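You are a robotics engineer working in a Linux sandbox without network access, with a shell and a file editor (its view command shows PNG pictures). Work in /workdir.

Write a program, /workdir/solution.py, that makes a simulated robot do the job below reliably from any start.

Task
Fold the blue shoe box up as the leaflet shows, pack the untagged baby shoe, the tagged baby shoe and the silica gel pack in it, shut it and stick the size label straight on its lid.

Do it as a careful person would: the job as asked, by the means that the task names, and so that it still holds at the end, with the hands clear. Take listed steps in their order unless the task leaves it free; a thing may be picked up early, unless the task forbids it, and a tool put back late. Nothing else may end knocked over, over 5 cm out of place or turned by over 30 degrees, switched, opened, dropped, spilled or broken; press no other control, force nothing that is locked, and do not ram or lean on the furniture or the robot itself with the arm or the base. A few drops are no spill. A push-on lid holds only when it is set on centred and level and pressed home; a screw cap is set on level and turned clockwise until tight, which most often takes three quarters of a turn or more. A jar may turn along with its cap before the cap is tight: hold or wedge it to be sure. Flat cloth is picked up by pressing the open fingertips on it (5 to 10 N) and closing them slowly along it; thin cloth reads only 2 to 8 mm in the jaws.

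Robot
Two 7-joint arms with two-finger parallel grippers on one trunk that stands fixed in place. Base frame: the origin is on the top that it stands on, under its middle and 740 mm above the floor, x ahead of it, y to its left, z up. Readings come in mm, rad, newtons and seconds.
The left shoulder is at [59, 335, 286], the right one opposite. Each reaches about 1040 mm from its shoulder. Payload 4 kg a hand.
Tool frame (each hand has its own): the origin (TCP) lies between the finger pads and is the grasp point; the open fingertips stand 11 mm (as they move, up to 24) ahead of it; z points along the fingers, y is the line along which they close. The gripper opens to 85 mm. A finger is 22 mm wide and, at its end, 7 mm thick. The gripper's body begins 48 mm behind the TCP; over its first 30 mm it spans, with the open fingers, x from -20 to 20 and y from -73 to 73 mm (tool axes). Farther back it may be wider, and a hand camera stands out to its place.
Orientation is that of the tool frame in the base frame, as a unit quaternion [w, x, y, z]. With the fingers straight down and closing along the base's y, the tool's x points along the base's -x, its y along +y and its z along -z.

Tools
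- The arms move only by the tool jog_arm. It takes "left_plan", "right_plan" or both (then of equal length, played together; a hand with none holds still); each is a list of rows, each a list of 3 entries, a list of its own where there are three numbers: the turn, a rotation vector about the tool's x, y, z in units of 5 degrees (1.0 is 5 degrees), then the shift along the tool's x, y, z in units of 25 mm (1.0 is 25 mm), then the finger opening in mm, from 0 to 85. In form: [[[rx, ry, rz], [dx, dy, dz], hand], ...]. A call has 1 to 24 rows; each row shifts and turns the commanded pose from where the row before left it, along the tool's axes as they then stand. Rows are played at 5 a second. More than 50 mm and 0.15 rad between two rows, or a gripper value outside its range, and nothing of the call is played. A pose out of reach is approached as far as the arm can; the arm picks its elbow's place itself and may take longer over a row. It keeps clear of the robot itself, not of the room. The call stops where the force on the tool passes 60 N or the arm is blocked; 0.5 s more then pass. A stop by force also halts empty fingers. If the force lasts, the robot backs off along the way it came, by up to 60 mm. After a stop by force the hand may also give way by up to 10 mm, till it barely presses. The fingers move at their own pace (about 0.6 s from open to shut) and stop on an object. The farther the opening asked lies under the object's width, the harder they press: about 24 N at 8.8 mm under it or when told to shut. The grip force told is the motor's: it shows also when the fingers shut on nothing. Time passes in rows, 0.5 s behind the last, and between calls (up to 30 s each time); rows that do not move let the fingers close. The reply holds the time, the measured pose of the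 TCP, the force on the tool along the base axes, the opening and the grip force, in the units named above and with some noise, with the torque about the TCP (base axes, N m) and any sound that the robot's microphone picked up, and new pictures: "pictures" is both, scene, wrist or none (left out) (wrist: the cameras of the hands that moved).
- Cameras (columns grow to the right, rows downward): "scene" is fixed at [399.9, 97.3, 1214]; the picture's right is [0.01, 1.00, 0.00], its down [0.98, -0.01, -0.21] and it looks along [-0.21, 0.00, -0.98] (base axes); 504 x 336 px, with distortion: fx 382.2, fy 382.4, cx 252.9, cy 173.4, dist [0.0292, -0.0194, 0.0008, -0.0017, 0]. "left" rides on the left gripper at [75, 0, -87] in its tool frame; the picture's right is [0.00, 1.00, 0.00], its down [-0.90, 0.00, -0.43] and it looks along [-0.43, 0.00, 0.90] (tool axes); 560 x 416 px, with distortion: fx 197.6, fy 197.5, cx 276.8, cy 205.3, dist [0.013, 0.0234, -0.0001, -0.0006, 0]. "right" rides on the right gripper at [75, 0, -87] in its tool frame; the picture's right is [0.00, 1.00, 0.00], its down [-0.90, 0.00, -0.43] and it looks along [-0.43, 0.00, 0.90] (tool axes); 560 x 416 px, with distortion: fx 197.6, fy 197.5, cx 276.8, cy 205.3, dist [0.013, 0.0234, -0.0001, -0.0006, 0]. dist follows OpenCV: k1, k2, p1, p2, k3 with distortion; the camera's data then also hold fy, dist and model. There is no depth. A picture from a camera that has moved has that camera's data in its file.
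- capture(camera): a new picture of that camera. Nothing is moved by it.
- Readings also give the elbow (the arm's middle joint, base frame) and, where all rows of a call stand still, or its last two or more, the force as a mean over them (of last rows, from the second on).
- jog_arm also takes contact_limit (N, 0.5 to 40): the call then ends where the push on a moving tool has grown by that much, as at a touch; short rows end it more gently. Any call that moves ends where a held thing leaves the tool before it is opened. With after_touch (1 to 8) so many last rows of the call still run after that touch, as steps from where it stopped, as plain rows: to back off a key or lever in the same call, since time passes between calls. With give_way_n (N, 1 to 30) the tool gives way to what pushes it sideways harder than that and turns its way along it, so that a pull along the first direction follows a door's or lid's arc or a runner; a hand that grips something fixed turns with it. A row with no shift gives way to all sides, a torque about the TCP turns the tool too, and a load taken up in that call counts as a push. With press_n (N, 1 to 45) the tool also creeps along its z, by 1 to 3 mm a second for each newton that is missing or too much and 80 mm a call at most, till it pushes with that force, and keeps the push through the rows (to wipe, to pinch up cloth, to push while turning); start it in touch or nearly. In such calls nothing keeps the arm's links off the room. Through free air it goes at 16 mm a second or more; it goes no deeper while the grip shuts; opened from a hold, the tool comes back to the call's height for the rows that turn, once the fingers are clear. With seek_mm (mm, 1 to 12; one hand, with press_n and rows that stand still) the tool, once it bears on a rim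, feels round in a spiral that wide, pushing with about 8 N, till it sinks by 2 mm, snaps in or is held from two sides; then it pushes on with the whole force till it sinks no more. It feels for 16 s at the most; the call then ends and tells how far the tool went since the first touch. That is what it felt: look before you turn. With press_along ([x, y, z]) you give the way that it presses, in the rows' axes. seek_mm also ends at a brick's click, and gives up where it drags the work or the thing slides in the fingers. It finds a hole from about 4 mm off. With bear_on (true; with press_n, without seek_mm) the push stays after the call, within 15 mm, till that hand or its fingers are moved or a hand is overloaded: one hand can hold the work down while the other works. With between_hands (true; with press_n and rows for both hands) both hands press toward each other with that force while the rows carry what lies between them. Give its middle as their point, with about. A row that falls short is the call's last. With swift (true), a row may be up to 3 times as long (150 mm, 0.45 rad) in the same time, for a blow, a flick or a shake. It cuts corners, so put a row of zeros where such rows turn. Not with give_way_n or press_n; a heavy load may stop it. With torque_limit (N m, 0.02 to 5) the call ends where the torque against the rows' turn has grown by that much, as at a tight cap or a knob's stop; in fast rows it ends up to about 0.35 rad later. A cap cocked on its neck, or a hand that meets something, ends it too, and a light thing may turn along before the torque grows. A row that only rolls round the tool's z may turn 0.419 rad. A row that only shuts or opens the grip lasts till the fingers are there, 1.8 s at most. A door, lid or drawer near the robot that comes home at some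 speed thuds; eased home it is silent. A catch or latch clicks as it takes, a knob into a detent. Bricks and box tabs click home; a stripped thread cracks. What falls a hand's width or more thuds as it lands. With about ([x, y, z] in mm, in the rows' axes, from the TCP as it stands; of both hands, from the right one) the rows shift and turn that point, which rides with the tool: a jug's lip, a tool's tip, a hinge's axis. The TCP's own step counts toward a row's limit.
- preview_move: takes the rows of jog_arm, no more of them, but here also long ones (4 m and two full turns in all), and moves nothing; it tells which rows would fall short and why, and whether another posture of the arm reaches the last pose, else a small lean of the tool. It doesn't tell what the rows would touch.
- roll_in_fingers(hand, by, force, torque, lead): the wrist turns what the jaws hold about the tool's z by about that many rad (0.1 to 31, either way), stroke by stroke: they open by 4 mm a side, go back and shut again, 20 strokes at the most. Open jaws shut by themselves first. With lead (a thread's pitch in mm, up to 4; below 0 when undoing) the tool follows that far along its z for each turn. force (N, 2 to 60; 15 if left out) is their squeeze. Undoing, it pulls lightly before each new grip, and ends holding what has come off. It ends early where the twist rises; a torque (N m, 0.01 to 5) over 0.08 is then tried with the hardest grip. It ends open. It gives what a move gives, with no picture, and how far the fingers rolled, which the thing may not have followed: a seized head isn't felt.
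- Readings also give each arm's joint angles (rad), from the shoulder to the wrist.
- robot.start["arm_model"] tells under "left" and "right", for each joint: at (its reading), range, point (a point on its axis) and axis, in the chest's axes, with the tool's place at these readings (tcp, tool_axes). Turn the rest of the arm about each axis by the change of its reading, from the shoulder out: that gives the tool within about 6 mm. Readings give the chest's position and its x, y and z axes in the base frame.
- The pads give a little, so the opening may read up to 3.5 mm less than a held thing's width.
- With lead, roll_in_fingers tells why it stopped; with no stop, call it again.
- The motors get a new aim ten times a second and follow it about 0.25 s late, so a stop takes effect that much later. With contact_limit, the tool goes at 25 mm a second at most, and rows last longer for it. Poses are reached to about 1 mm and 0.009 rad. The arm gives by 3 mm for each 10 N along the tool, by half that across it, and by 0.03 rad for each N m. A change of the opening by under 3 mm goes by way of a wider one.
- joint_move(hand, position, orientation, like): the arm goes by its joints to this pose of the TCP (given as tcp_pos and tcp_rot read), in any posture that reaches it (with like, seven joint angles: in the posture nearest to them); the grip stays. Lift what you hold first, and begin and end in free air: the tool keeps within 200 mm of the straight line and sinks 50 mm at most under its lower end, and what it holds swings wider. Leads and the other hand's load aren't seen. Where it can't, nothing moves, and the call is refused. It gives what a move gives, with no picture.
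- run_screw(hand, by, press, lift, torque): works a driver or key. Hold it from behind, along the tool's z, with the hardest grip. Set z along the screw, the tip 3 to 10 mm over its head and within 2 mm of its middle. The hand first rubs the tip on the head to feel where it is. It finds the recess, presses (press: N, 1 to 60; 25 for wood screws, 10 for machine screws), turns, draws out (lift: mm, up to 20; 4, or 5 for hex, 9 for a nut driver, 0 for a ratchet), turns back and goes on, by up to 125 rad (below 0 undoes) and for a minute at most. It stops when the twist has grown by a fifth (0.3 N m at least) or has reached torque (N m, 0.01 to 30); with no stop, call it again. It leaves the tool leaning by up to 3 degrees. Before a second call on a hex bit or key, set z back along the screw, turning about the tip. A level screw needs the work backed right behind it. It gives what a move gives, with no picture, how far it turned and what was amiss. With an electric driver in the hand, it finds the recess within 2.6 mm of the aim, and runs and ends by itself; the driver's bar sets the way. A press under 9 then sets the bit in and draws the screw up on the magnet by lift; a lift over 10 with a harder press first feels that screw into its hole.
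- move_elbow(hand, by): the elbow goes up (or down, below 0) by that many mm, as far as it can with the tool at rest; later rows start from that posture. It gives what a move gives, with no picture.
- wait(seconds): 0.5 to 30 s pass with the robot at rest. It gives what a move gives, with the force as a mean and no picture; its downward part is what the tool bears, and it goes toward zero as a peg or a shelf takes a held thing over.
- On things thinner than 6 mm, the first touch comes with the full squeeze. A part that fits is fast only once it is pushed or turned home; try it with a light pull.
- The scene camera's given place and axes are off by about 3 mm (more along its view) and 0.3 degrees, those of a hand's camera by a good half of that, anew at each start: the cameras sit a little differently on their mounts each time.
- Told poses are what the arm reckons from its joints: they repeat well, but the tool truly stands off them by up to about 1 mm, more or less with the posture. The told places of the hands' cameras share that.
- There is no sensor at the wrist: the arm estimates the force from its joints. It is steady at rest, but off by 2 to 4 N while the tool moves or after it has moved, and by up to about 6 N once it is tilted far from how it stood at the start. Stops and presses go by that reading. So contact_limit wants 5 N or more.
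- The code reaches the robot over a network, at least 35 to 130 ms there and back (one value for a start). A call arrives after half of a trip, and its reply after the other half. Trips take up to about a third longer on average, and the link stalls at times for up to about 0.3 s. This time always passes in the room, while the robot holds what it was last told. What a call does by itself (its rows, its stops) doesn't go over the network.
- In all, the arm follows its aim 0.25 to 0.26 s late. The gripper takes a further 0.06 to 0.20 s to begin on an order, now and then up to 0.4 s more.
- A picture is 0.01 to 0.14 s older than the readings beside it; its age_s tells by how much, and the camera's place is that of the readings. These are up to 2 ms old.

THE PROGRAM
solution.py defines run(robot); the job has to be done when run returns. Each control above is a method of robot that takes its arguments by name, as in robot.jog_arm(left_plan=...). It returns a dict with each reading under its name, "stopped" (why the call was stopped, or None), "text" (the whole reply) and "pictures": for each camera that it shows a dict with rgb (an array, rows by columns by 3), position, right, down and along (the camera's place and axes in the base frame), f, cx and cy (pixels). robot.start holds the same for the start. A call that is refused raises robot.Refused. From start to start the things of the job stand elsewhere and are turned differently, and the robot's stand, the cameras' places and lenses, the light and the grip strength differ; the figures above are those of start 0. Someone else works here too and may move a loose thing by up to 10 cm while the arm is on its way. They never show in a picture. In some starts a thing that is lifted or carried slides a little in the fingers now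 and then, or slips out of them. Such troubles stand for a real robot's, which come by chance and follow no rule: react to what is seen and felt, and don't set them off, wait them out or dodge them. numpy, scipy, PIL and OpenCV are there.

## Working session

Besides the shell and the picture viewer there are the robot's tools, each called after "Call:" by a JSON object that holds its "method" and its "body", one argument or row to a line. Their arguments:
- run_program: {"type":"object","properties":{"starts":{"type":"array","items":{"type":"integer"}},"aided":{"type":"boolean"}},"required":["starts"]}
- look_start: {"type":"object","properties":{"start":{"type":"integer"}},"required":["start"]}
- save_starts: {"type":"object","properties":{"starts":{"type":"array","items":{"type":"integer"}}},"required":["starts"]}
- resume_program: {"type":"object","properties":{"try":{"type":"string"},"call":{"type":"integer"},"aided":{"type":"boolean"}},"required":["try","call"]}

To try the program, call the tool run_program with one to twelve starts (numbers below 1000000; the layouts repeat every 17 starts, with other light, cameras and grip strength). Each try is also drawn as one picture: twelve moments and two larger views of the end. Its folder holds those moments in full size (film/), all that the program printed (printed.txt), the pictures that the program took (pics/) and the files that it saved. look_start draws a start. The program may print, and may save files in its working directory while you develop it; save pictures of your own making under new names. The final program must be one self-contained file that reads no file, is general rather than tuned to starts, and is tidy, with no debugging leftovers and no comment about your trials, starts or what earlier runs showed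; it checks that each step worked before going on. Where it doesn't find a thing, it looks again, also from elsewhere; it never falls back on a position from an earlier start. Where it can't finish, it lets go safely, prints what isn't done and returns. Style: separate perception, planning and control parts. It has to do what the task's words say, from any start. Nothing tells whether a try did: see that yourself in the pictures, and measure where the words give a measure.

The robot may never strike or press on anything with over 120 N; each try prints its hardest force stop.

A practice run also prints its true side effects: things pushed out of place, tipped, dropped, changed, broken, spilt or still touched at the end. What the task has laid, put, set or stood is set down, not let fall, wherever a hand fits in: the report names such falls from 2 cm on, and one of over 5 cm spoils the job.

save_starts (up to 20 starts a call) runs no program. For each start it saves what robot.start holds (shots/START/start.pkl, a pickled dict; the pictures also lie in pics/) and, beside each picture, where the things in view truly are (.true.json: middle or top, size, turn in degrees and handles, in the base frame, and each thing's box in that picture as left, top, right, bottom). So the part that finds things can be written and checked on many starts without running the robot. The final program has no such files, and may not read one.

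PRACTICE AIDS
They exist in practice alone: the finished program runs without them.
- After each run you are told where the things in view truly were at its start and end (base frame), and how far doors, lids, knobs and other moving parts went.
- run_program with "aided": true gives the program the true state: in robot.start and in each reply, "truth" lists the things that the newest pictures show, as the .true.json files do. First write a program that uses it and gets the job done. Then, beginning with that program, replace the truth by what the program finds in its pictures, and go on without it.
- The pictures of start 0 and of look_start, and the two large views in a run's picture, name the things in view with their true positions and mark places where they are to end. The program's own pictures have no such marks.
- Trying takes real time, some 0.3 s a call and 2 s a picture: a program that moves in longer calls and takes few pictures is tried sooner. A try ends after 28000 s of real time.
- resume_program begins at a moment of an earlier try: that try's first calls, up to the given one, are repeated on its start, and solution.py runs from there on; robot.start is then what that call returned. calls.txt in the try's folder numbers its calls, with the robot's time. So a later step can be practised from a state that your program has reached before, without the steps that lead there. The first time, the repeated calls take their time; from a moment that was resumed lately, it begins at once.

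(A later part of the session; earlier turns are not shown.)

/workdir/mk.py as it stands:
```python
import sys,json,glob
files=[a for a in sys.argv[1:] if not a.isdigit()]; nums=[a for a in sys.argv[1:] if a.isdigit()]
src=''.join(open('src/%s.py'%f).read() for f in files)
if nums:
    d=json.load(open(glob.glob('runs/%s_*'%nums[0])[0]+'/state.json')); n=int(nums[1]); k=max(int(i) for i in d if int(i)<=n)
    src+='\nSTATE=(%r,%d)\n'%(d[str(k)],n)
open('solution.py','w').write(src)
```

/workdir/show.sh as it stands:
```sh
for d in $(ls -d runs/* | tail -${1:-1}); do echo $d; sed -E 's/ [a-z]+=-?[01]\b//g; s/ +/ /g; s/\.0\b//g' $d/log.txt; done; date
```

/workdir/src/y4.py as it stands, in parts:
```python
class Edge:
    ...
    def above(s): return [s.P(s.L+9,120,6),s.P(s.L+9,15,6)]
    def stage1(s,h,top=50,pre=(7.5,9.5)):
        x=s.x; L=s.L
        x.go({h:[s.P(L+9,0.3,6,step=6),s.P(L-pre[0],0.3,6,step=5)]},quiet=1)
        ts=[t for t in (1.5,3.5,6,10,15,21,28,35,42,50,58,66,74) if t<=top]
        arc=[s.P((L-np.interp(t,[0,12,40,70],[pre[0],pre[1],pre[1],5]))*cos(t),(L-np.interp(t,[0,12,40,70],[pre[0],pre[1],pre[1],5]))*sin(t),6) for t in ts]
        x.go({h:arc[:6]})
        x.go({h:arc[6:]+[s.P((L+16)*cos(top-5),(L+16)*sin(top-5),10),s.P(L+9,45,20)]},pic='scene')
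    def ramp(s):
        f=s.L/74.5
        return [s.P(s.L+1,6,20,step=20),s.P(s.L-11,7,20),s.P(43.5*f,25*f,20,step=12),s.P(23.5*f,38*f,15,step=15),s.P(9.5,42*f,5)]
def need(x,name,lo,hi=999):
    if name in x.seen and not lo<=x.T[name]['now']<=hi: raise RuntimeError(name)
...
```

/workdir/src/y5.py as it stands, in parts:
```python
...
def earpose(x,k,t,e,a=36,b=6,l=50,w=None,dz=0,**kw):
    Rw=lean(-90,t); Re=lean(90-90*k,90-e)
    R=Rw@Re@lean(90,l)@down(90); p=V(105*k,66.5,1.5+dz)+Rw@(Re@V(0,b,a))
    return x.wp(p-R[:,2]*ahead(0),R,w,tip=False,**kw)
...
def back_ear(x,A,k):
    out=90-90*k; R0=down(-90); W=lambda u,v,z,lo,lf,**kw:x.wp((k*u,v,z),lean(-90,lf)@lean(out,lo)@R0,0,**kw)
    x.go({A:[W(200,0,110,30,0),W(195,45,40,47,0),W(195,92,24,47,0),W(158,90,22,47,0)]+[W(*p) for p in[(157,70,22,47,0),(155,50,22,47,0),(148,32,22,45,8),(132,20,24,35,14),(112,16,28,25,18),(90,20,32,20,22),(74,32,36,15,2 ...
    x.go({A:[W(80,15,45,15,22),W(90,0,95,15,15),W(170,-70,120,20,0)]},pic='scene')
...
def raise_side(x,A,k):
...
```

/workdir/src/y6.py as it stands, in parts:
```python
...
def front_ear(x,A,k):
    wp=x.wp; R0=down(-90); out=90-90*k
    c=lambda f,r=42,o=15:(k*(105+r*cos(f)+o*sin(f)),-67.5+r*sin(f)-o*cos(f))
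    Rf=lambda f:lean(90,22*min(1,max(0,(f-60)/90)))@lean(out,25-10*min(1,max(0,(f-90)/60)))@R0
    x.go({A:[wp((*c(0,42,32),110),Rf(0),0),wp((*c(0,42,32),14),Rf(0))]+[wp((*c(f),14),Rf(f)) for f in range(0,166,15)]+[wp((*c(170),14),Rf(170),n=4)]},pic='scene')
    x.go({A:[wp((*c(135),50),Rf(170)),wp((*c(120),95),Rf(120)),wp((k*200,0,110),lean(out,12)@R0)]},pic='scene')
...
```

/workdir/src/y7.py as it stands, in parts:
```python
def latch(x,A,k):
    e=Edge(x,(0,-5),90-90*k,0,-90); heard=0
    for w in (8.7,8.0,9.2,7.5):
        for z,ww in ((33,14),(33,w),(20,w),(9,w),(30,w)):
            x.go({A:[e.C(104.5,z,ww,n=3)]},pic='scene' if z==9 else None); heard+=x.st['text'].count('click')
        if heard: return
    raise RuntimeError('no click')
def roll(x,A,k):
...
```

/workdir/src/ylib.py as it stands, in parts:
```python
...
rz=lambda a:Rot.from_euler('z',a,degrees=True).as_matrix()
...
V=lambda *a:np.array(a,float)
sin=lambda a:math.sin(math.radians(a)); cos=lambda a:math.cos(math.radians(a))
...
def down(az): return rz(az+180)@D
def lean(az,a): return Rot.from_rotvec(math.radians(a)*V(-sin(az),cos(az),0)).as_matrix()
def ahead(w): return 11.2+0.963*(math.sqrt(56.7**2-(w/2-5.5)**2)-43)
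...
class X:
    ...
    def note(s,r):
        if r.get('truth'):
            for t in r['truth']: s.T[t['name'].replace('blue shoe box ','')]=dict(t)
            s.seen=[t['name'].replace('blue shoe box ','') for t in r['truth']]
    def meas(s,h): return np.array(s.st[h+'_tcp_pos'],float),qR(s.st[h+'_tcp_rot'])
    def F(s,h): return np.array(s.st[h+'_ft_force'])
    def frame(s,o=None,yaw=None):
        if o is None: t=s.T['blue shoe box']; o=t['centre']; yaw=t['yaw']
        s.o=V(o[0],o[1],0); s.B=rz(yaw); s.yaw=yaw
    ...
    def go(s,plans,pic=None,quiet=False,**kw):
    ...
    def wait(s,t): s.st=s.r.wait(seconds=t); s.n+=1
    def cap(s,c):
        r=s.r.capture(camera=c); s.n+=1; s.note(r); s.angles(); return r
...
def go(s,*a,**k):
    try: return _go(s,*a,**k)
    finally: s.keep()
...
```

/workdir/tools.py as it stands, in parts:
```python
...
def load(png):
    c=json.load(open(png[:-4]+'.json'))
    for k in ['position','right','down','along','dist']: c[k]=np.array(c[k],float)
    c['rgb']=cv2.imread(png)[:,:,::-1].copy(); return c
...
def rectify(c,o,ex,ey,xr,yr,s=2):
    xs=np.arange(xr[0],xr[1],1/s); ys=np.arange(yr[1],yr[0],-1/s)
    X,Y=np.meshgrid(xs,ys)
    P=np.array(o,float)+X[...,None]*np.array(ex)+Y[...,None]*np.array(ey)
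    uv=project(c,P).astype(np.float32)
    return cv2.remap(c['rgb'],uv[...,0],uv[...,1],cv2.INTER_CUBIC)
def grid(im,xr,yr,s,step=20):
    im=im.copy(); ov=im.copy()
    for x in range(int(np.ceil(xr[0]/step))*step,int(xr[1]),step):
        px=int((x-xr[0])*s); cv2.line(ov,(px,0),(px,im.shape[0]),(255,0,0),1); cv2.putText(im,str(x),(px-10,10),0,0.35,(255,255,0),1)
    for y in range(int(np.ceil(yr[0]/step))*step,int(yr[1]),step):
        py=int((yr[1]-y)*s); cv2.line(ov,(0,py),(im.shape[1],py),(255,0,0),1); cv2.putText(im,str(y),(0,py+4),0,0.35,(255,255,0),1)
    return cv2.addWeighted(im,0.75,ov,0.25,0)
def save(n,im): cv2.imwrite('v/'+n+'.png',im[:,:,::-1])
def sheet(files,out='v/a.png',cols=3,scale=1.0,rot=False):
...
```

```bash
cd /workdir && cat > src/z1.py <<'E'
def slide(x,pts,o,yaw,z=-5,step=20):
    "pts: hand -> (point,R) already pressing; rigid move of the frame"
    o0,y0=x.o.copy(),x.yaw; n=max(2,int(max(np.linalg.norm(V(*o,0)-o0)/step,abs(yaw-y0)/5))+1); P={h:[] for h in pts}
    for f in np.arange(1,n+1)/n:
        f=f*f*(3-2*f)*.5+f*.5; B=rz(y0+(yaw-y0)*f); c=o0+(V(*o,0)-o0)*f
        for h in pts:
            p,R=x.cmd[h]; P[h].append(x.wp(rz(-yaw)@(c+B@rz(-y0)@(p-o0)-V(*o,0)),rz(-yaw)@B@rz(-y0)@R,tip=False))
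    x.frame(o,yaw); x.go(P,pic='scene')
def dragflat(x,o,yaw):
    wp=x.wp; R=lean(-90,10)@down(-90); U={'left':150,'right':-150}
    x.go({h:[wp((u,35,120),R,0),wp((u,35,12),R)] for h,u in U.items()},quiet=1)
    x.go({h:[wp((u,35,-5),R,step=6)] for h,u in U.items()})
    slide(x,U,o,yaw)
    x.go({h:[wp((u,35,10),R,step=8),wp((u,35,60),R)] for h,u in U.items()},pic='scene')
def front(x,A,Bh,s):
    wp=x.wp; RA=lean(90+90*s,15)@down(180); e=Edge(x,(45*s,-66.5),-90,74.5,90-90*s)
    x.go({A:[wp((-15*s,40,70),RA,0),wp((-15*s,40,15),RA)],Bh:e.above()},quiet=1)
    x.go({A:[wp((-15*s,40,-7),RA,step=6)]},quiet=1)
    e.stage1(Bh)
    e=Edge(x,(80*s,-66.5),-90,74.5,90-90*s)
    over=lambda t,**k:e.P(60*cos(t)+1.5*sin(t),1.5+60*sin(t)-1.5*cos(t),0,**k)
    x.go({Bh:[e.P(83,45,20)]+e.ramp()+[e.P(-10,58,0,step=15)]+[over(t) for t in (110,120,130,136,142,148,154)]},pic='scene')
    x.wait(10)
    x.go({Bh:[over(t) for t in (140,125,110,95)]+[e.P(12,58,0),e.P(12,100,0)]},pic='scene')
    x.go({A:[wp((-15*s,40,60),RA),wp((-150*s,105,130),RA)]},quiet=1)
def back(x,A,Bh,s,o,yaw):
    wp=x.wp; k=-s; e=Edge(x,(105*k,97),90-90*k,63,90); RP=lean(-90,15)@down(-90)
    x.go({Bh:[wp((50*s,28,100),RP,0),wp((50*s,28,12),RP),wp((50*s,28,-7),RP,step=6)],A:e.above()},pic='scene')
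    e.stage1(A)
    at=lambda *a,**kw:earpose(x,k,*a,**kw)
    x.go({A:e.ramp()+[e.C(0,56,20,n=2),at(0,90),at(0,90,w=0,n=3)]})
    x.go({A:[at(t,90) for t in (3,7,12,18,25,33,41,48)]})
    x.go({A:[at(t,e) for t,e in ((55,85),(62,78),(68,71),(74,64),(79,58),(85,55),(90,55))]},pic='scene'); need(x,'back wall',75)
    slide(x,{A:0,Bh:0},o,yaw)
    x.go({A:[at(90,55,dz=-10,step=4)]})
    x.go({Bh:[wp((50*s,28,10),RP,step=6),wp((60*s,20,100),RP),wp((170*s,-60,130),RP)]},pic='scene')
def box(x):
    A='right'; B='left'; s=1; wp=x.wp
    x.frame((276,90),88); dragflat(x,(425,60),90)
    front(x,A,B,s); back(x,A,B,s,(335,30),90)
    back_ear(x,B,s); front_ear(x,B,s); raise_side(x,B,s); roll(x,B,s); latch(x,B,s)
    e=Edge(x,(0,-5),0,0,-90)
    x.go({B:[e.C(104.5,40,14,n=2),e.C(104.5,55,14,n=2),e.C(104.5,55,0,n=3),e.C(104.5,52,0,n=2)]})
    at=lambda *a,**kw:earpose(x,-1,*a,**kw)
    x.go({A:[at(90,55,dz=0,step=4),at(90,55,w=20,n=3),at(90,55,w=20,a=80,b=-40),wp((-220,0,110),lean(180,30)@down(-90),0)]},pic='scene')
    back_ear(x,A,-1); front_ear(x,A,-1); raise_side(x,A,-1); roll(x,A,-1); latch(x,A,-1)
    e=Edge(x,(0,-5),180,0,-90)
    x.go({A:[e.C(104.5,34,30,n=3),e.C(104.5,150,30),wp((-200,-60,200),down(-90),85)]},pic='both')
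def shoes(x):
    wp=x.wp; h='right'; x.frame((356,-306),-113); t=x.T['untagged baby shoe']
    def rep(s): x.cap('scene'); t=x.T['untagged baby shoe']; x.p(s,'w',x.st[h+'_width'],t['centre'],t['yaw'],t['tilt'],x.F(h))
    R=down(90)
    x.go({h:[wp((0,-30,120),R,0),wp((0,-30,60),R)]},quiet=1)
    x.go({h:[wp((0,-30,0),R,step=5)]},contact_limit=6,quiet=1); x.p('depth',x.meas(h)[0][2]-ahead(0)); rep('probe')
    x.go({h:[wp((0,-30,70),R)]},quiet=1)
    for y,z in ((-30,35),(-30,20),(10,25),(30,12)):
        x.go({h:[wp((0,y,70),R,75,n=3),wp((0,y,z),R,75,step=20),wp((0,y,z),R,30,n=5)]},quiet=1); rep(('width',y,z))
        x.go({h:[wp((0,y,z),R,75,n=4),wp((0,y,70),R,75)]},quiet=1)
    for tag,p,R in (('side',(16,-30),down(90)),('heel',(0,-53),down(180)),('heel lean',(0,-53),lean(180,15)@down(180))):
        t=x.T['untagged baby shoe']; x.frame(t['centre'],t['yaw'])
        x.go({h:[wp((*p,80),R,26,n=3),wp((*p,28),R,26,step=10)]},pic='wrist'); x.go({h:[wp((*p,28),R,0,n=4)]},quiet=1); rep(tag)
        x.go({h:[wp((*p,90),R,0,step=20)]},pic='both'); rep('up')
        x.go({h:[wp((*p,28),R,0,step=15),wp((*p,28),R,26,n=3),wp((*p,80),R,26)]},quiet=1); rep('down')
def label(x):
    wp=x.wp; h='left'; x.frame((327,458),124); e=Edge(x,(0,-46),-90,0,180)
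    U=lambda d,z,l,w,**kw:wp((0,-46-d,z),lean(-90,l)@e.R0,w,-e.side,**kw)
    def rep(s): x.cap('scene'); t=x.T['size label']; x.p(s,'w',x.st[h+'_width'],t['centre'],t['size'],t['yaw'],t['tilt'],t['foot_top_z'],x.F(h))
    x.go({h:[U(30,150,55,30),U(20,80,55,30),U(-18,78,55,30,step=10)]},pic='both'); rep('in')
    x.go({h:[U(-18,77,55,w) for w in (24,18,12,6,0,0,0)]},pic='both'); rep('shut')
    x.go({h:[U(-14,90,55,0,step=5)]},pic='both'); rep('up')
    x.go({h:[U(10,130,55,0,step=10)]},pic='both'); rep('up')
    x.go({h:[U(30,190,55,0,step=20)]},pic='both'); rep('up')
    x.frame((276,90),88); U=lambda d,z,l,w,**kw:wp((20,-46-d,z),lean(-90,l)@e.R0,w,-e.side,**kw)
    x.go({h:[U(-18,190,55,0),U(-18,100,55,0)]},pic='both'); rep('over')
    for z in (70,50,35,20):
        x.go({h:[U(-18,z,55,0,step=8)]},pic='both'); rep(z)
    R=lean(180,25)@down(180); g='right'
    x.go({g:[wp((-20,40,100),R,0),wp((-10,30,20),R),wp((-10,30,-3),R,step=6)]},pic='both'); rep('press')
    x.go({h:[U(-18,22,55,8,n=3),U(20,24,55,8,step=6)]},pic='both'); rep('out')
    x.go({h:[U(60,60,55,8,step=15)],g:[wp((-10,30,60),R,step=15)]},pic='both'); rep('free')
def run(robot):
    x=X(robot); var={1190:0,915:1,1533:2,1021:3}[int(robot.start['pictures']['scene']['position'][0])]
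    try: [box,shoes,label][var](x)
    except RuntimeError as e: x.p('ABORT',e)
E
python mk.py ylib y4 y5 y7 z1
```

```text
(no output)
```

Call:
{"method": "run_program", "body": {
  "starts": [16,33,50],
  "aided": true
}}

```text
start 16: the program ran to its end; ended at 9 s after 5 calls; force stops 1, the hardest at 60 N; side effects: shoebox right side is still touched; shoebox left side is still touched; picture: runs/040_start16/film.png
truly, at the start (base frame, mm): blue shoe box middle [276.0, 90.0, 2.0], turned 88.0 degrees; untagged baby shoe middle [356.0, -306.0, 31.0], turned -113.0 degrees; blue shoe box inside top [272.0, 90.0, 3.0], turned 88.0 degrees; tagged baby shoe middle [11.0, -168.0, 31.0], turned 103.0 degrees; silica gel pack middle [157.0, -242.0, 13.0], turned 171.0 degrees; size label middle [327.0, 458.0, 75.0], turned 124.0 degrees; shoe strap middle [363.0, -309.0, 46.0], turned to -0.0 degrees (shut 0.0, open 110.0); blue shoe box front wall middle [380.0, 87.0, 2.0], turned to 0.0 degrees (shut 90.0, open 0.0); blue shoe box right front ear middle [382.0, 222.0, 2.0], turned to -0.0 degrees (shut 90.0, open 0.0); blue shoe box left front ear middle [375.0, -48.0, 2.0], turned to -0.0 degrees (shut 90.0, open 0.0); blue shoe box right outer wall middle [280.0, 236.0, 2.0], turned to -0.0 degrees (shut 90.0, open 0.0); blue shoe box left inner wall middle [270.0, -137.0, 2.0], turned to 0.0 degrees (shut 90.0, open 0.0); blue shoe box right wall top middle [281.0, 277.0, 2.0], turned to 0.0 degrees (shut 90.0, open 0.0); blue shoe box left wall top middle [271.0, -97.0, 2.0], turned to 0.0 degrees (shut 90.0, open 0.0); blue shoe box right inner wall middle [282.0, 317.0, 2.0], turned to 0.0 degrees (shut 90.0, open 0.0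); blue shoe box left outer wall middle [272.0, -56.0, 2.0], turned to -0.0 degrees (shut 90.0, open 0.0)
truly, at the end (base frame, mm): blue shoe box middle [287.0, 90.0, 2.0], turned 90.0 degrees; untagged baby shoe middle [356.0, -306.0, 31.0], turned -113.0 degrees; blue shoe box inside top [283.0, 90.0, 3.0], turned 90.0 degrees; tagged baby shoe middle [11.0, -168.0, 31.0], turned 103.0 degrees; silica gel pack middle [157.0, -242.0, 13.0], turned 171.0 degrees; size label middle [327.0, 458.0, 75.0], turned 124.0 degrees; blue shoe box right outer wall middle [287.0, 236.0, 2.0], turned to -0.0 degrees (shut 90.0, open 0.0); blue shoe box left outer wall middle [286.0, -56.0, 2.0], turned to -0.0 degrees (shut 90.0, open 0.0); blue shoe box right wall top middle [287.0, 276.0, 2.0], turned to 0.8 degrees (shut 90.0, open 0.0); blue shoe box left wall top middle [286.0, -97.0, 2.0], turned to 1.2 degrees (shut 90.0, open 0.0); blue shoe box left back ear middle [183.0, -45.0, 2.0], turned to 0.2 degrees (shut 90.0, open 0.0); blue shoe box right back ear middle [185.0, 225.0, 2.0], turned to 0.0 degrees (shut 90.0, open 0.0); blue shoe box right inner wall middle [288.0, 317.0, 2.0], turned to 0.0 degrees (shut 90.0, open 0.0); blue shoe box left inner wall middle [286.0, -137.0, 2.0], turned to 0.0 degrees (shut 90.0, open 0.0); blue shoe box right front ear middle [390.0, 224.0, 2.0], turned to 0.0 degrees (shut 90.0, open 0.0); blue shoe box left front ear middle [389.0, -46.0, 2.0], turned to 0.1 degrees (shut 90.0, open 0.0)
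truly, parts that move: shoe strap turns from 0 (shut) to 110 (open) degrees: -0 at the start, -0 to -0 on the way, -0 at the end; blue shoe box front wall turns from 90 (shut) to 0 (open) degrees: 0 at the start, 0 to 0 on the way, 0 at the end; blue shoe box right front ear turns from 90 (shut) to 0 (open) degrees: -0 at the start, -0 to -0 on the way, 0 at the end; blue shoe box left front ear turns from 90 (shut) to 0 (open) degrees: -0 at the start, -0 to 0.1 on the way, 0.1 at the end; blue shoe box right outer wall turns from 90 (shut) to 0 (open) degrees: -0 at the start, -0.1 to -0 on the way, -0 at the end; blue shoe box left inner wall turns from 90 (shut) to 0 (open) degrees: 0 at the start, 0 to 0 on the way, 0 at the end; blue shoe box right wall top turns from 90 (shut) to 0 (open) degrees: 0 at the start, 0 to 0.8 on the way, 0.8 at the end; blue shoe box left wall top turns from 90 (shut) to 0 (open) degrees: 0 at the start, 0 to 1.2 on the way, 1.2 at the end

start 33: the program ran to its end; ended at 60 s after 33 calls; force stops 0; side effects: box l is still touched; picture: runs/040_start33/film.png
truly, at the start (base frame, mm): blue shoe box middle [276.0, 90.0, 2.0], turned 88.0 degrees; untagged baby shoe middle [356.0, -306.0, 31.0], turned -113.0 degrees; blue shoe box inside top [272.0, 90.0, 3.0], turned 88.0 degrees; tagged baby shoe middle [11.0, -168.0, 31.0], turned 103.0 degrees; silica gel pack middle [157.0, -242.0, 13.0], turned 171.0 degrees; size label middle [327.0, 458.0, 75.0], turned 124.0 degrees; shoe strap middle [363.0, -309.0, 46.0], turned to -0.0 degrees (shut 0.0, open 110.0); blue shoe box front wall middle [380.0, 87.0, 2.0], turned to 0.0 degrees (shut 90.0, open 0.0); blue shoe box right front ear middle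 [382.0, 222.0, 2.0], turned to -0.0 degrees (shut 90.0, open 0.0); blue shoe box left front ear middle [375.0, -48.0, 2.0], turned to -0.0 degrees (shut 90.0, open 0.0); blue shoe box left inner wall middle [270.0, -137.0, 2.0], turned to 0.0 degrees (shut 90.0, open 0.0); blue shoe box left wall top middle [271.0, -97.0, 2.0], turned to 0.0 degrees (shut 90.0, open 0.0); blue shoe box right outer wall middle [280.0, 236.0, 2.0], turned to -0.0 degrees (shut 90.0, open 0.0); blue shoe box left outer wall middle [272.0, -56.0, 2.0], turned to -0.0 degrees (shut 90.0, open 0.0); blue shoe box right wall top middle [281.0, 277.0, 2.0], turned to 0.0 degrees (shut 90.0, open 0.0); blue shoe box right inner wall middle [282.0, 317.0, 2.0], turned to 0.0 degrees (shut 90.0, open 0.0)
truly, at the end (base frame, mm): blue shoe box middle [276.0, 90.0, 2.0], turned 88.0 degrees; untagged baby shoe middle [317.0, -328.0, 68.0], turned 64.0 degrees; blue shoe box inside top [272.0, 90.0, 3.0], turned 88.0 degrees; tagged baby shoe middle [11.0, -168.0, 31.0], turned 103.0 degrees; size label middle [327.0, 458.0, 75.0], turned 124.0 degrees; shoe strap middle [307.0, -324.0, 81.0], turned to -0.0 degrees (shut 0.0, open 110.0); blue shoe box left inner wall middle [270.0, -137.0, 2.0], turned to 0.0 degrees (shut 90.0, open 0.0); blue shoe box left wall top middle [271.0, -97.0, 2.0], turned to 0.0 degrees (shut 90.0, open 0.0); blue shoe box front wall middle [380.0, 87.0, 2.0], turned to 0.0 degrees (shut 90.0, open 0.0); blue shoe box right front ear middle [382.0, 222.0, 2.0], turned to -0.0 degrees (shut 90.0, open 0.0); blue shoe box left outer wall middle [272.0, -56.0, 2.0], turned to -0.0 degrees (shut 90.0, open 0.0); blue shoe box left front ear middle [375.0, -48.0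, 2.0], turned to -0.0 degrees (shut 90.0, open 0.0); blue shoe box right outer wall middle [280.0, 236.0, 2.0], turned to -0.0 degrees (shut 90.0, open 0.0); blue shoe box left back ear middle [170.0, -42.0, 2.0], turned to 0.0 degrees (shut 90.0, open 0.0); blue shoe box right wall top middle [281.0, 277.0, 2.0], turned to 0.0 degrees (shut 90.0, open 0.0); blue shoe box right inner wall middle [282.0, 317.0, 2.0], turned to 0.0 degrees (shut 90.0, open 0.0)
truly, parts that move: shoe strap turns from 0 (shut) to 110 (open) degrees: -0 at the start, -0 to -0 on the way, -0 at the end; blue shoe box front wall turns from 90 (shut) to 0 (open) degrees: 0 at the start, 0 to 0 on the way, 0 at the end; blue shoe box right front ear turns from 90 (shut) to 0 (open) degrees: -0 at the start, -0 to -0 on the way, -0 at the end; blue shoe box left front ear turns from 90 (shut) to 0 (open) degrees: -0 at the start, -0 to -0 on the way, -0 at the end; blue shoe box left inner wall turns from 90 (shut) to 0 (open) degrees: 0 at the start, 0 to 0 on the way, 0 at the end; blue shoe box left wall top turns from 90 (shut) to 0 (open) degrees: 0 at the start, 0 to 0 on the way, 0 at the end; blue shoe box right outer wall turns from 90 (shut) to 0 (open) degrees: -0 at the start, -0 to -0 on the way, -0 at the end; blue shoe box left outer wall turns from 90 (shut) to 0 (open) degrees: -0 at the start, -0 to -0 on the way, -0 at the end

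start 50: the program ran to its end; ended at 12 s after 10 calls; force stops 0; side effects: box label feed tipped; box label is still touched; picture: runs/040_start50/film.png
truly, at the start (base frame, mm): blue shoe box middle [276.0, 90.0, 2.0], turned 88.0 degrees; untagged baby shoe middle [356.0, -306.0, 31.0], turned -113.0 degrees; blue shoe box inside top [272.0, 90.0, 3.0], turned 88.0 degrees; tagged baby shoe middle [11.0, -168.0, 31.0], turned 103.0 degrees; silica gel pack middle [157.0, -242.0, 13.0], turned 171.0 degrees; size label middle [327.0, 458.0, 75.0], turned 124.0 degrees; blue shoe box right front ear middle [382.0, 222.0, 2.0], turned to -0.0 degrees (shut 90.0, open 0.0); blue shoe box front wall middle [380.0, 87.0, 2.0], turned to 0.0 degrees (shut 90.0, open 0.0); blue shoe box right outer wall middle [280.0, 236.0, 2.0], turned to -0.0 degrees (shut 90.0, open 0.0); shoe strap middle [363.0, -309.0, 46.0], turned to -0.0 degrees (shut 0.0, open 110.0); blue shoe box right wall top middle [281.0, 277.0, 2.0], turned to 0.0 degrees (shut 90.0, open 0.0); blue shoe box left front ear middle [375.0, -48.0, 2.0], turned to -0.0 degrees (shut 90.0, open 0.0); blue shoe box right inner wall middle [282.0, 317.0, 2.0], turned to 0.0 degrees (shut 90.0, open 0.0); blue shoe box right back ear middle [177.0, 228.0, 2.0], turned to 0.0 degrees (shut 90.0, open 0.0); blue shoe box back wall middle [172.0, 93.0, 2.0], turned to -0.0 degrees (shut 90.0, open 0.0); blue shoe box left outer wall middle [272.0, -56.0, 2.0], turned to -0.0 degrees (shut 90.0, open 0.0)
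truly, at the end (base frame, mm): blue shoe box middle [276.0, 90.0, 2.0], turned 88.0 degrees; untagged baby shoe middle [356.0, -306.0, 31.0], turned -113.0 degrees; blue shoe box inside top [272.0, 90.0, 3.0], turned 88.0 degrees; tagged baby shoe middle [11.0, -168.0, 31.0], turned 103.0 degrees; silica gel pack middle [157.0, -242.0, 13.0], turned 171.0 degrees; size label middle [387.0, 492.0, 125.0], turned 125.0 degrees; label feeder middle [393.0, 496.0, 72.0], turned 125.0 degrees; blue shoe box right inner wall middle [282.0, 317.0, 2.0], turned to 0.0 degrees (shut 90.0, open 0.0); shoe strap middle [363.0, -309.0, 46.0], turned to -0.0 degrees (shut 0.0, open 110.0); blue shoe box right wall top middle [281.0, 277.0, 2.0], turned to 0.0 degrees (shut 90.0, open 0.0); blue shoe box right front ear middle [382.0, 222.0, 2.0], turned to -0.0 degrees (shut 90.0, open 0.0); blue shoe box right outer wall middle [280.0, 236.0, 2.0], turned to -0.0 degrees (shut 90.0, open 0.0); blue shoe box left inner wall middle [270.0, -137.0, 2.0], turned to 0.0 degrees (shut 90.0, open 0.0); blue shoe box left front ear middle [375.0, -48.0, 2.0], turned to -0.0 degrees (shut 90.0, open 0.0); blue shoe box left wall top middle [271.0, -97.0, 2.0], turned to 0.0 degrees (shut 90.0, open 0.0); blue shoe box left outer wall middle [272.0, -56.0, 2.0], turned to -0.0 degrees (shut 90.0, open 0.0)
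truly, parts that move: blue shoe box right front ear turns from 90 (shut) to 0 (open) degrees: -0 at the start, -0 to -0 on the way, -0 at the end; blue shoe box front wall turns from 90 (shut) to 0 (open) degrees: 0 at the start, 0 to 0 on the way, 0 at the end; blue shoe box right outer wall turns from 90 (shut) to 0 (open) degrees: -0 at the start, -0 to -0 on the way, -0 at the end; shoe strap turns from 0 (shut) to 110 (open) degrees: -0 at the start, -0 to -0 on the way, -0 at the end; blue shoe box right wall top turns from 90 (shut) to 0 (open) degrees: 0 at the start, 0 to 0 on the way, 0 at the end; blue shoe box left front ear turns from 90 (shut) to 0 (open) degrees: -0 at the start, -0 to -0 on the way, -0 at the end; blue shoe box right inner wall turns from 90 (shut) to 0 (open) degrees: 0 at the start, 0 to 0 on the way, 0 at the end; blue shoe box right back ear turns from 90 (shut) to 0 (open) degrees: 0 at the start, 0 to 0 on the way, 0 at the end
```

```bash
cd /workdir && sh show.sh 3 | cut -c1-200
```

```text
runs/040_start16
3 t8 l err [-0.4 0.2 9.5] F [-0.7 2.1 27.4] w 0 r err [ 0.4 -0.1 9.2] F [-3.1 4. 27.9] w 0
 ! 4 ['stops so far: 1, the hardest at 60 N', 'stopped in row 3 (left hand): the force on the tool passed its limit at 60 N (the readings are from after the stop); the commanded pose is now the measur
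 ANG 5 bw~=0 fw~=0 box [287, 90, 2] 90 0
ABORT stop
runs/040_start33
 ! 3 ["stopped in row 10 (right hand): the force on the tool changed by as much as was asked; the commanded pose now lies on the row's line, as far along as the tool got"]
depth 18.464392059929253
 ANG 4 bw~=180 box [276, 90, 2] 88 0
probe w 0 [356, -306, 31] -114 0 [-0.4 -1. -0.4]
 ANG 7 bw~=180 box [276, 90, 2] 88 0
('width', -30, 35) w 0 [355, -306, 48] -114 0 [ 1.1 -2. 1.3]
 ANG 10 bw~=180 box [276, 90, 2] 88 0
('width', -30, 20) w 0 [355, -305, 33] -114 0 [ 0.3 -1.5 0.3]
 ANG 13 bw~=180 box [276, 90, 2] 88 0
('width', 10, 25) w 0 [392, -322, 38] -114 0 [-0.3 -2. 0.1]
 ANG 16 bw~=180 box [276, 90, 2] 88 0
('width', 30, 12) w 0 [411, -330, 31] -114 0 [-0.7 0. 13.7]
18 t31 r err [0.6 0.1 0.5] F [2.8 1.4 0.5] w 0
 ANG 18 bw~=180 box [276, 90, 2] 88 0
 ANG 20 bw~=180 box [276, 90, 2] 88 0
side w 0 [404, -344, 42] -115 1 [ 0.3 -1.9 0.2]
21 t34 r err [-0.3 -0.4 1.5] F [ 2.9 0.9 -0.9] w 0
 ANG 21 box [276, 90, 2] 88 0
 ANG 22 box [276, 90, 2] 88 0
up w 0 [404, -343, 104] -115 1 [-0.4 -3. -0.9]
 ANG 24 box [276, 90, 2] 88 0
down w 0 [404, -344, 94] -115 1 [-0.9 -0.5 1.7]
25 t46 r err [ 0.6 -0.5 0.2] F [ 1.3 -0.1 0.6] w 0
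 ANG 25 bw~=180 box [276, 90, 2] 88 0
 ANG 27 bw~=180 box [276, 90, 2] 88 0
heel w 0 [368, -295, 41] -26 1 [-0.3 -0.3 1.4]
28 t49 r err [ 0.5 -0.9 1.7] F [ 1.5 -0.3 0.9] w 0
 ANG 28 bw~=180 box [276, 90, 2] 88 0
 ANG 29 bw~=180 box [276, 90, 2] 88 0
up w 0 [368, -295, 104] -26 1 [-0.9 -1.2 0.9]
 ANG 31 bw~=180 box [276, 90, 2] 88 0
down w 0 [368, -295, 93] -26 1 [-0.1 -1.2 -0.6]
 ! 32 ['right hand out of reach, approached as far as the arm can: row 15 (row 15: joint 4 at its end (1 is at the shoulder); short by 10 mm and 0 rad)']
 ANG 33 bw~=180 box [276, 90, 2] 88 0
ABORT stop
runs/040_start50
1 t5 l err [ 0.4 0.6 -0.6] F [-1.6 0.7 -0.1] w 29.5
 ANG 1 bw~=0 fw~=0 box [276, 90, 2] 88 0
 ANG 2 bw~=0 fw~=0 box [276, 90, 2] 88 0
in w 29.5 [327, 458, 75] [102, 92, 0] 124 0 [74, 76] [ 0.3 -1.7 -0.1]
3 t8 l err [ 0.1 -1.5 7.2] F [-2. -5.1 15.5] w 0.8
 ANG 3 bw~=0 fw~=0 box [276, 90, 2] 88 0
 ANG 4 bw~=0 fw~=0 box [276, 90, 2] 88 0
shut w 0.8 [327, 458, 83] [102, 92, 0] 124 0 [74, 92] [ 5.4 1.2 15.5]
5 t9 l err [-0.1 3.2 -4.4] F [ -1.8 3.8 -10.5] w 0.4
 ANG 5 bw~=0 fw~=0 box [276, 90, 2] 88 0
 ANG 6 bw~=0 fw~=0 box [276, 90, 2] 88 0
up w 0.4 [327, 458, 84] [102, 92, 0] 124 0 [74, 94] [ -2.1 -3.6 -10.5]
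7 t10 l err [-0. 0.8 -4.7] F [ -2.6 1.3 -14.7] w 0.8
 ANG 7 bw~=0 fw~=0 box [276, 90, 2] 88 0
 ANG 8 bw~=0 fw~=0 box [276, 90, 2] 88 0
up w 0.8 [350, 474, 111] [102, 92, 0] 124 24 [89, 134] [ 0.4 -2.9 -14.7]
 ! 9 ['left hand out of reach, approached as far as the arm can: row 4 (row 4: joint 6 at its end (1 is at the shoulder); short by 13 mm and 0 rad)']
 ANG 10 fw~=0 box [276, 90, 2] 88 0
ABORT stop
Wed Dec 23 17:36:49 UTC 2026
```

```bash
cd /workdir && cat runs/040_start16/calls.txt | cut -c1-300 | head; cat runs/040_start16/printed.txt | head -5; ls runs/040_start50/pics | grep png | tr '\n' ' '; python - <<'E'
from tools import *
d='runs/040_start50/pics/'
sheet([d+n+'.png' for n in ['001_left','003_left','005_left','007_left','003_scene','007_scene']],cols=3,scale=1.0)
E
```

```text
1 5.5 s jog_arm
2 6.7 s jog_arm
3 7.8 s jog_arm
4 8.9 s jog_arm
5 8.9 s capture
000_left.png 000_right.png 000_scene.png 001_left.png 001_scene.png 002_scene.png 003_left.png 003_scene.png 004_scene.png 005_left.png 005_scene.png 006_scene.png 007_left.png 007_scene.png 008_scene.png 009_left.png 009_scene.png 010_scene.png 
```

View /workdir/v/a.png

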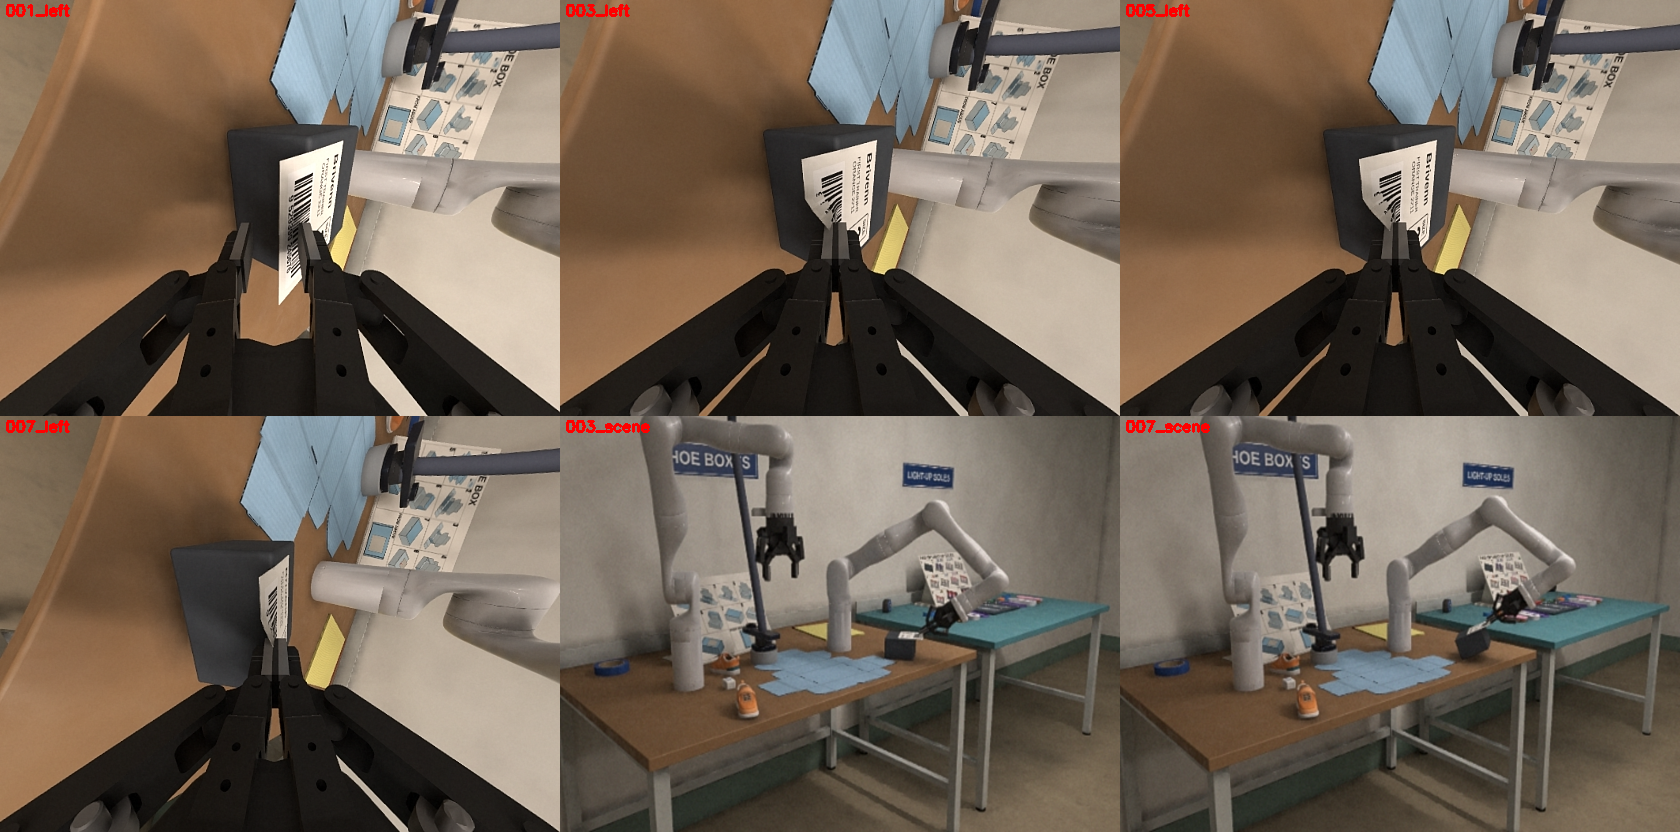

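```bash
cd /workdir && ls runs/039_start16/pics | grep png | tr '\n' ' '; python - <<'E'
import cv2,numpy as np
def crop(f,x0,y0,w,h,s): 
    im=cv2.imread(f)[y0:y0+h,x0:x0+w].astype(float); im=(255*(im/255)**0.55).astype(np.uint8); return cv2.resize(im,None,fx=s,fy=s,interpolation=cv2.INTER_CUBIC)
d='runs/040_start50/pics/'
a=[crop(d+n+'_left.png',180,100,200,200,2.5) for n in ['001','003','007']]
d='runs/039_start16/pics/'
b=[crop(d+n+'_left.png',180,105,200,200,2.5) for n in ['001','002','003']]
cv2.imwrite('v/a.png',np.vstack([np.hstack(a),np.hstack(b)]))
E
```

```text
000_left.png 000_right.png 000_scene.png 003_left.png 003_right.png 004_left.png 004_right.png 005_left.png 005_right.png 007_left.png 007_right.png [ WARN:0@0.039] global loadsave.cpp:275 findDecoder imread_('runs/039_start16/pics/001_left.png'): can't open/read file: check file path/integrity
Traceback (most recent call last):
  File "<stdin>", line 7, in <module>
  File "<stdin>", line 3, in crop
TypeError: 'NoneType' object is not subscriptable
```

View /workdir/v/a.png

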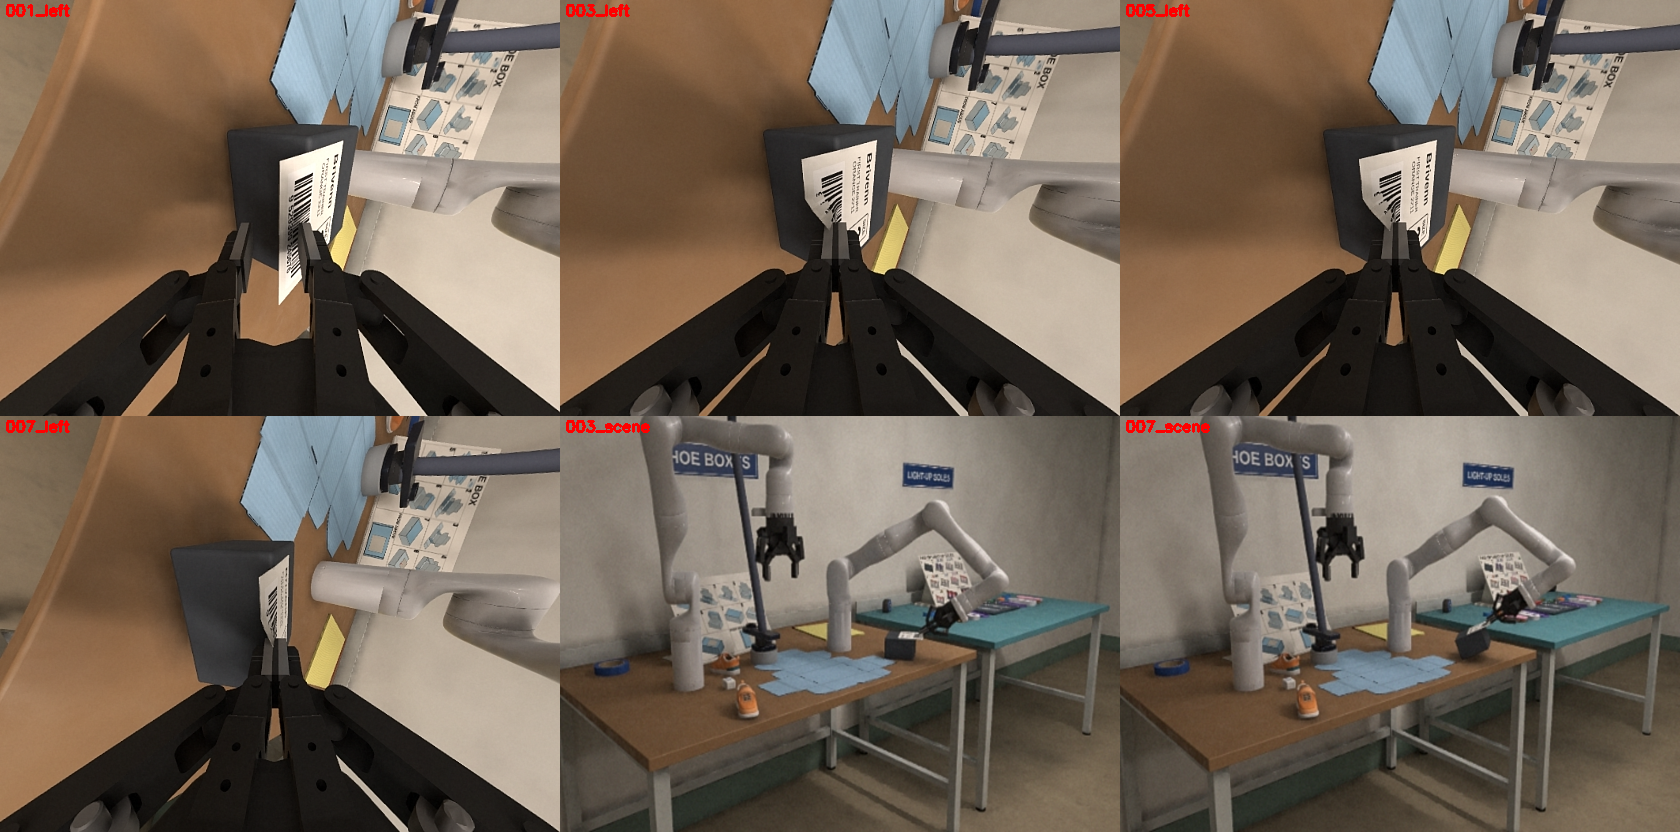

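```bash
cd /workdir && python - <<'E'
import cv2,numpy as np
def crop(f,x0,y0,w,h,s): 
    im=cv2.imread(f)[y0:y0+h,x0:x0+w].astype(float); im=(255*(im/255)**0.55).astype(np.uint8); return cv2.resize(im,None,fx=s,fy=s,interpolation=cv2.INTER_CUBIC)
d='runs/040_start50/pics/'
a=[crop(d+n+'_left.png',180,100,200,200,2.2) for n in ['003','007','009']]
d='runs/039_start16/pics/'
b=[crop(d+n+'_left.png',180,105,200,200,2.2) for n in ['003','004','005']]
cv2.imwrite('v/a.png',np.vstack([np.hstack(a),np.hstack(b)]))
E
```

```text
(no output)
```

View /workdir/v/a.png

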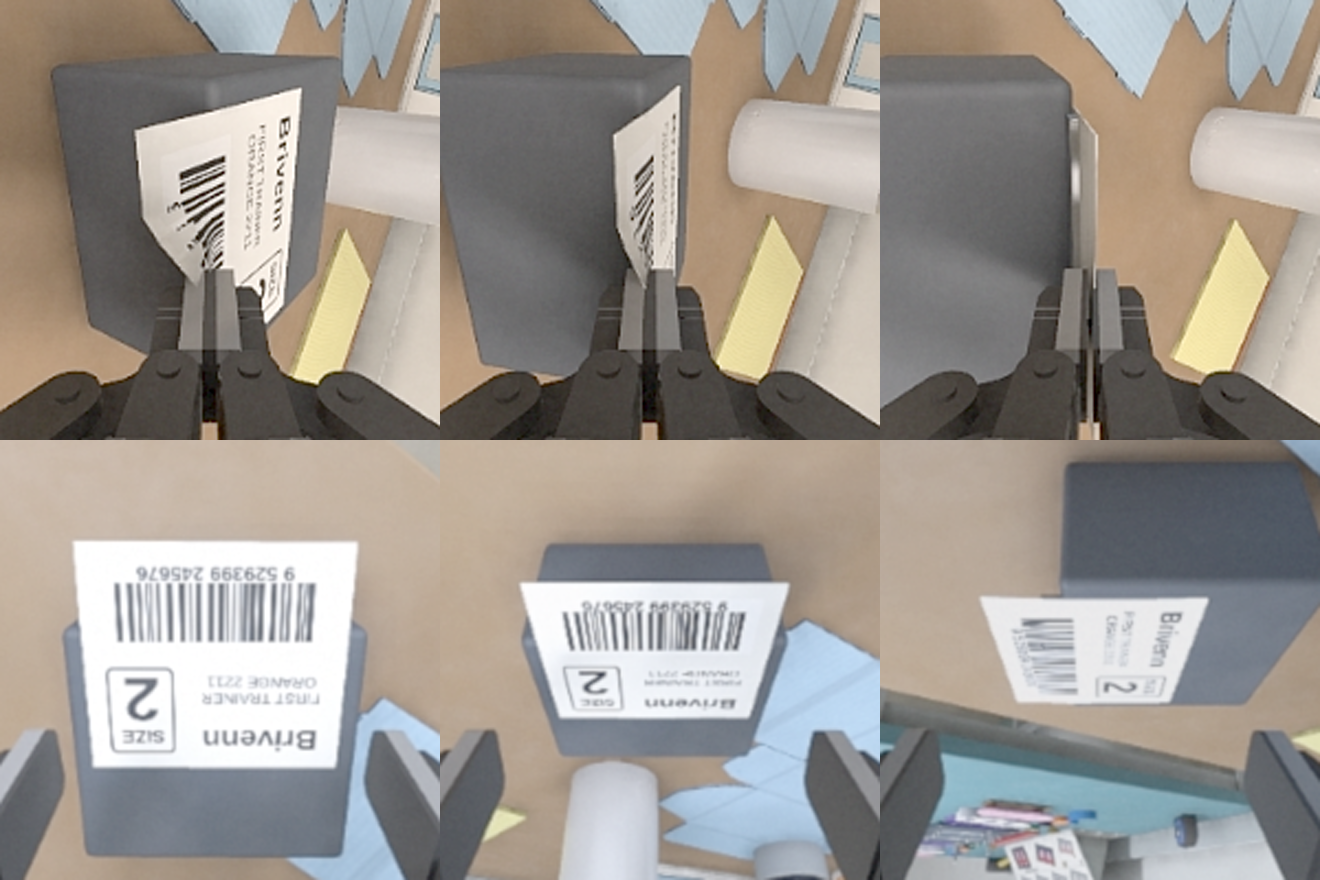

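```bash
cd /workdir && python - <<'E'
from tools import *
import math
a=math.radians(124); ex=np.array([math.cos(a),math.sin(a),0]); ey=np.array([-math.sin(a),math.cos(a),0])
ims=[]
for n in ['005','003']:
    c=load('runs/039_start16/pics/%s_left.png'%n)
    r=rectify(c,(327,458,74.5),ex,ey,(-75,75),(-60,20),5); r=(255*(r/255.)**0.6).astype(np.uint8); ims.append(grid(r,(-75,75),(-60,20),5,10))
save('a',np.hstack(ims))
E
```

```text
(no output)
```

View /workdir/v/a.png

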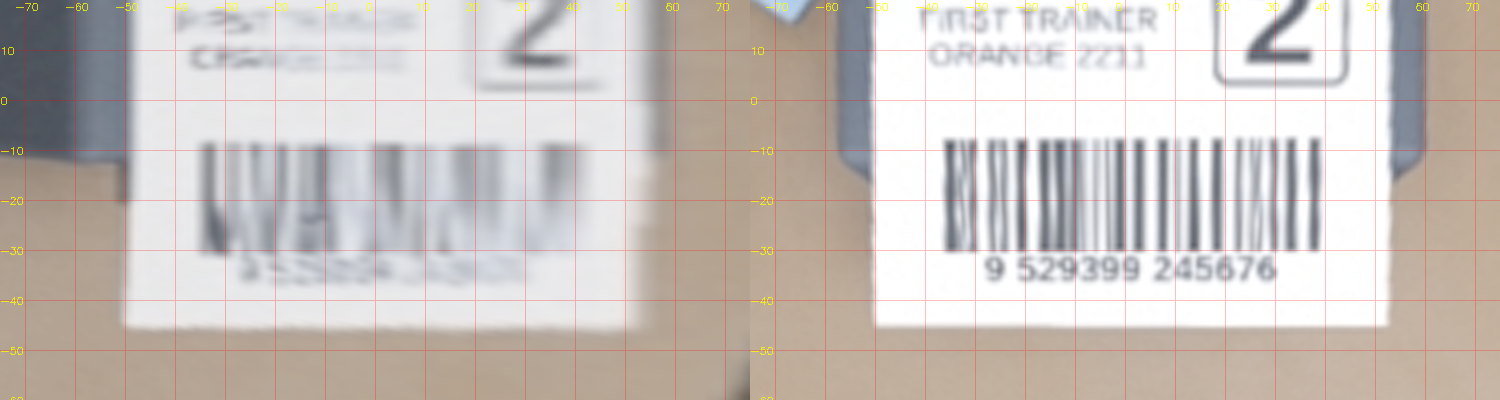

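```bash
cd /workdir && python - <<'E'
s=open('src/z1.py').read()
s=s[:s.index('def shoes(x)')]
s=s.replace("x.go({h:[wp((u,35,-5),R,step=6)] for h,u in U.items()})\n    slide(x,U,o,yaw)","x.go({h:[wp((u,35,1),R,step=6)] for h,u in U.items()})\n    slide(x,U,x.o[:2]+[10,0],x.yaw); slide(x,U,x.o[:2]+[30,0],x.yaw); slide(x,U,o,yaw)")
s+='''
def shoes(x):
    wp=x.wp; h='right'; x.frame((356,-306),-113); t=x.T['untagged baby shoe']
    def rep(s): r=x.r.capture(camera='scene'); x.n+=1; x.note(r); t=x.T['untagged baby shoe']; x.p(s,'w',x.st[h+'_width'],t['centre'],t['yaw'],t['tilt'],x.F(h))
    R=down(90)
    for y,z in ((-30,35),(-30,20),(10,25),(30,12)):
        x.go({h:[wp((0,y,70),R,75,n=3),wp((0,y,z),R,75,step=20),wp((0,y,z),R,30,n=5)]},quiet=1); rep(('width',y,z))
        x.go({h:[wp((0,y,z),R,75,n=4),wp((0,y,70),R,75)]},quiet=1)
    for tag,p,R in (('heel',(0,-53),down(180)),('heel lean',(0,-53),lean(180,15)@down(180)),('side',(16,-30),down(90))):
        t=x.T['untagged baby shoe']; x.frame(t['centre'],t['yaw'])
        x.go({h:[wp((*p,80),R,22,n=3),wp((*p,32),R,22,step=10)]}); rep('in'); x.go({h:[wp((*p,32),R,0,n=4)]},quiet=1); rep(tag)
        x.go({h:[wp((*p,90),R,0,step=20)]}); rep('up')
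        x.go({h:[wp((*p,32),R,0,step=15),wp((*p,32),R,20,n=3),wp((*p,80),R,20)]},quiet=1); rep('down')
def label(x,l0,dp,way):
    wp=x.wp; h='left'; x.frame((327,458),124); e=Edge(x,(0,-46),-90,0,180)
    U=lambda d,z,l,w,**kw:wp((0,-46-d,z),lean(-90,l)@e.R0,w,-e.side,**kw)
    def rep(s): t=x.T['size label']; x.p(s,t['centre'],t['yaw'],t['tilt'],t['foot_top_z'],x.T.get('label feeder',{}).get('centre'))
    x.go({h:[U(30,150,l0,24),U(20,85,l0,24),U(-dp,80,l0,24,step=10)]},pic='wrist'); rep('in')
    x.go({h:[U(-dp,80,l0,w) for w in (18,12,6,0,0,0)]},pic='wrist'); rep('shut')
    for d,z in way:
        x.go({h:[U(d-dp,z,l0,0,step=4)]},pic='wrist'); rep((d,z))
        if abs(x.F(h)[2])>11: raise RuntimeError('heavy')
def run(robot):
    x=X(robot); var={1190:0,915:1,1533:2,1021:3}[int(robot.start['pictures']['scene']['position'][0])]
    try: [box,shoes,lambda x:label(x,55,11,[(4,80),(10,80),(20,80),(40,82),(80,85)]),lambda x:label(x,55,11,[(-3,87),(-9,96),(-18,108),(-30,124),(-45,145),(-50,175)])][var](x)
    except RuntimeError as e: x.p('ABORT',e)
'''
open('src/z1.py','w').write(s)
E
python mk.py ylib y4 y5 y7 z1
```

```text
(no output)
```

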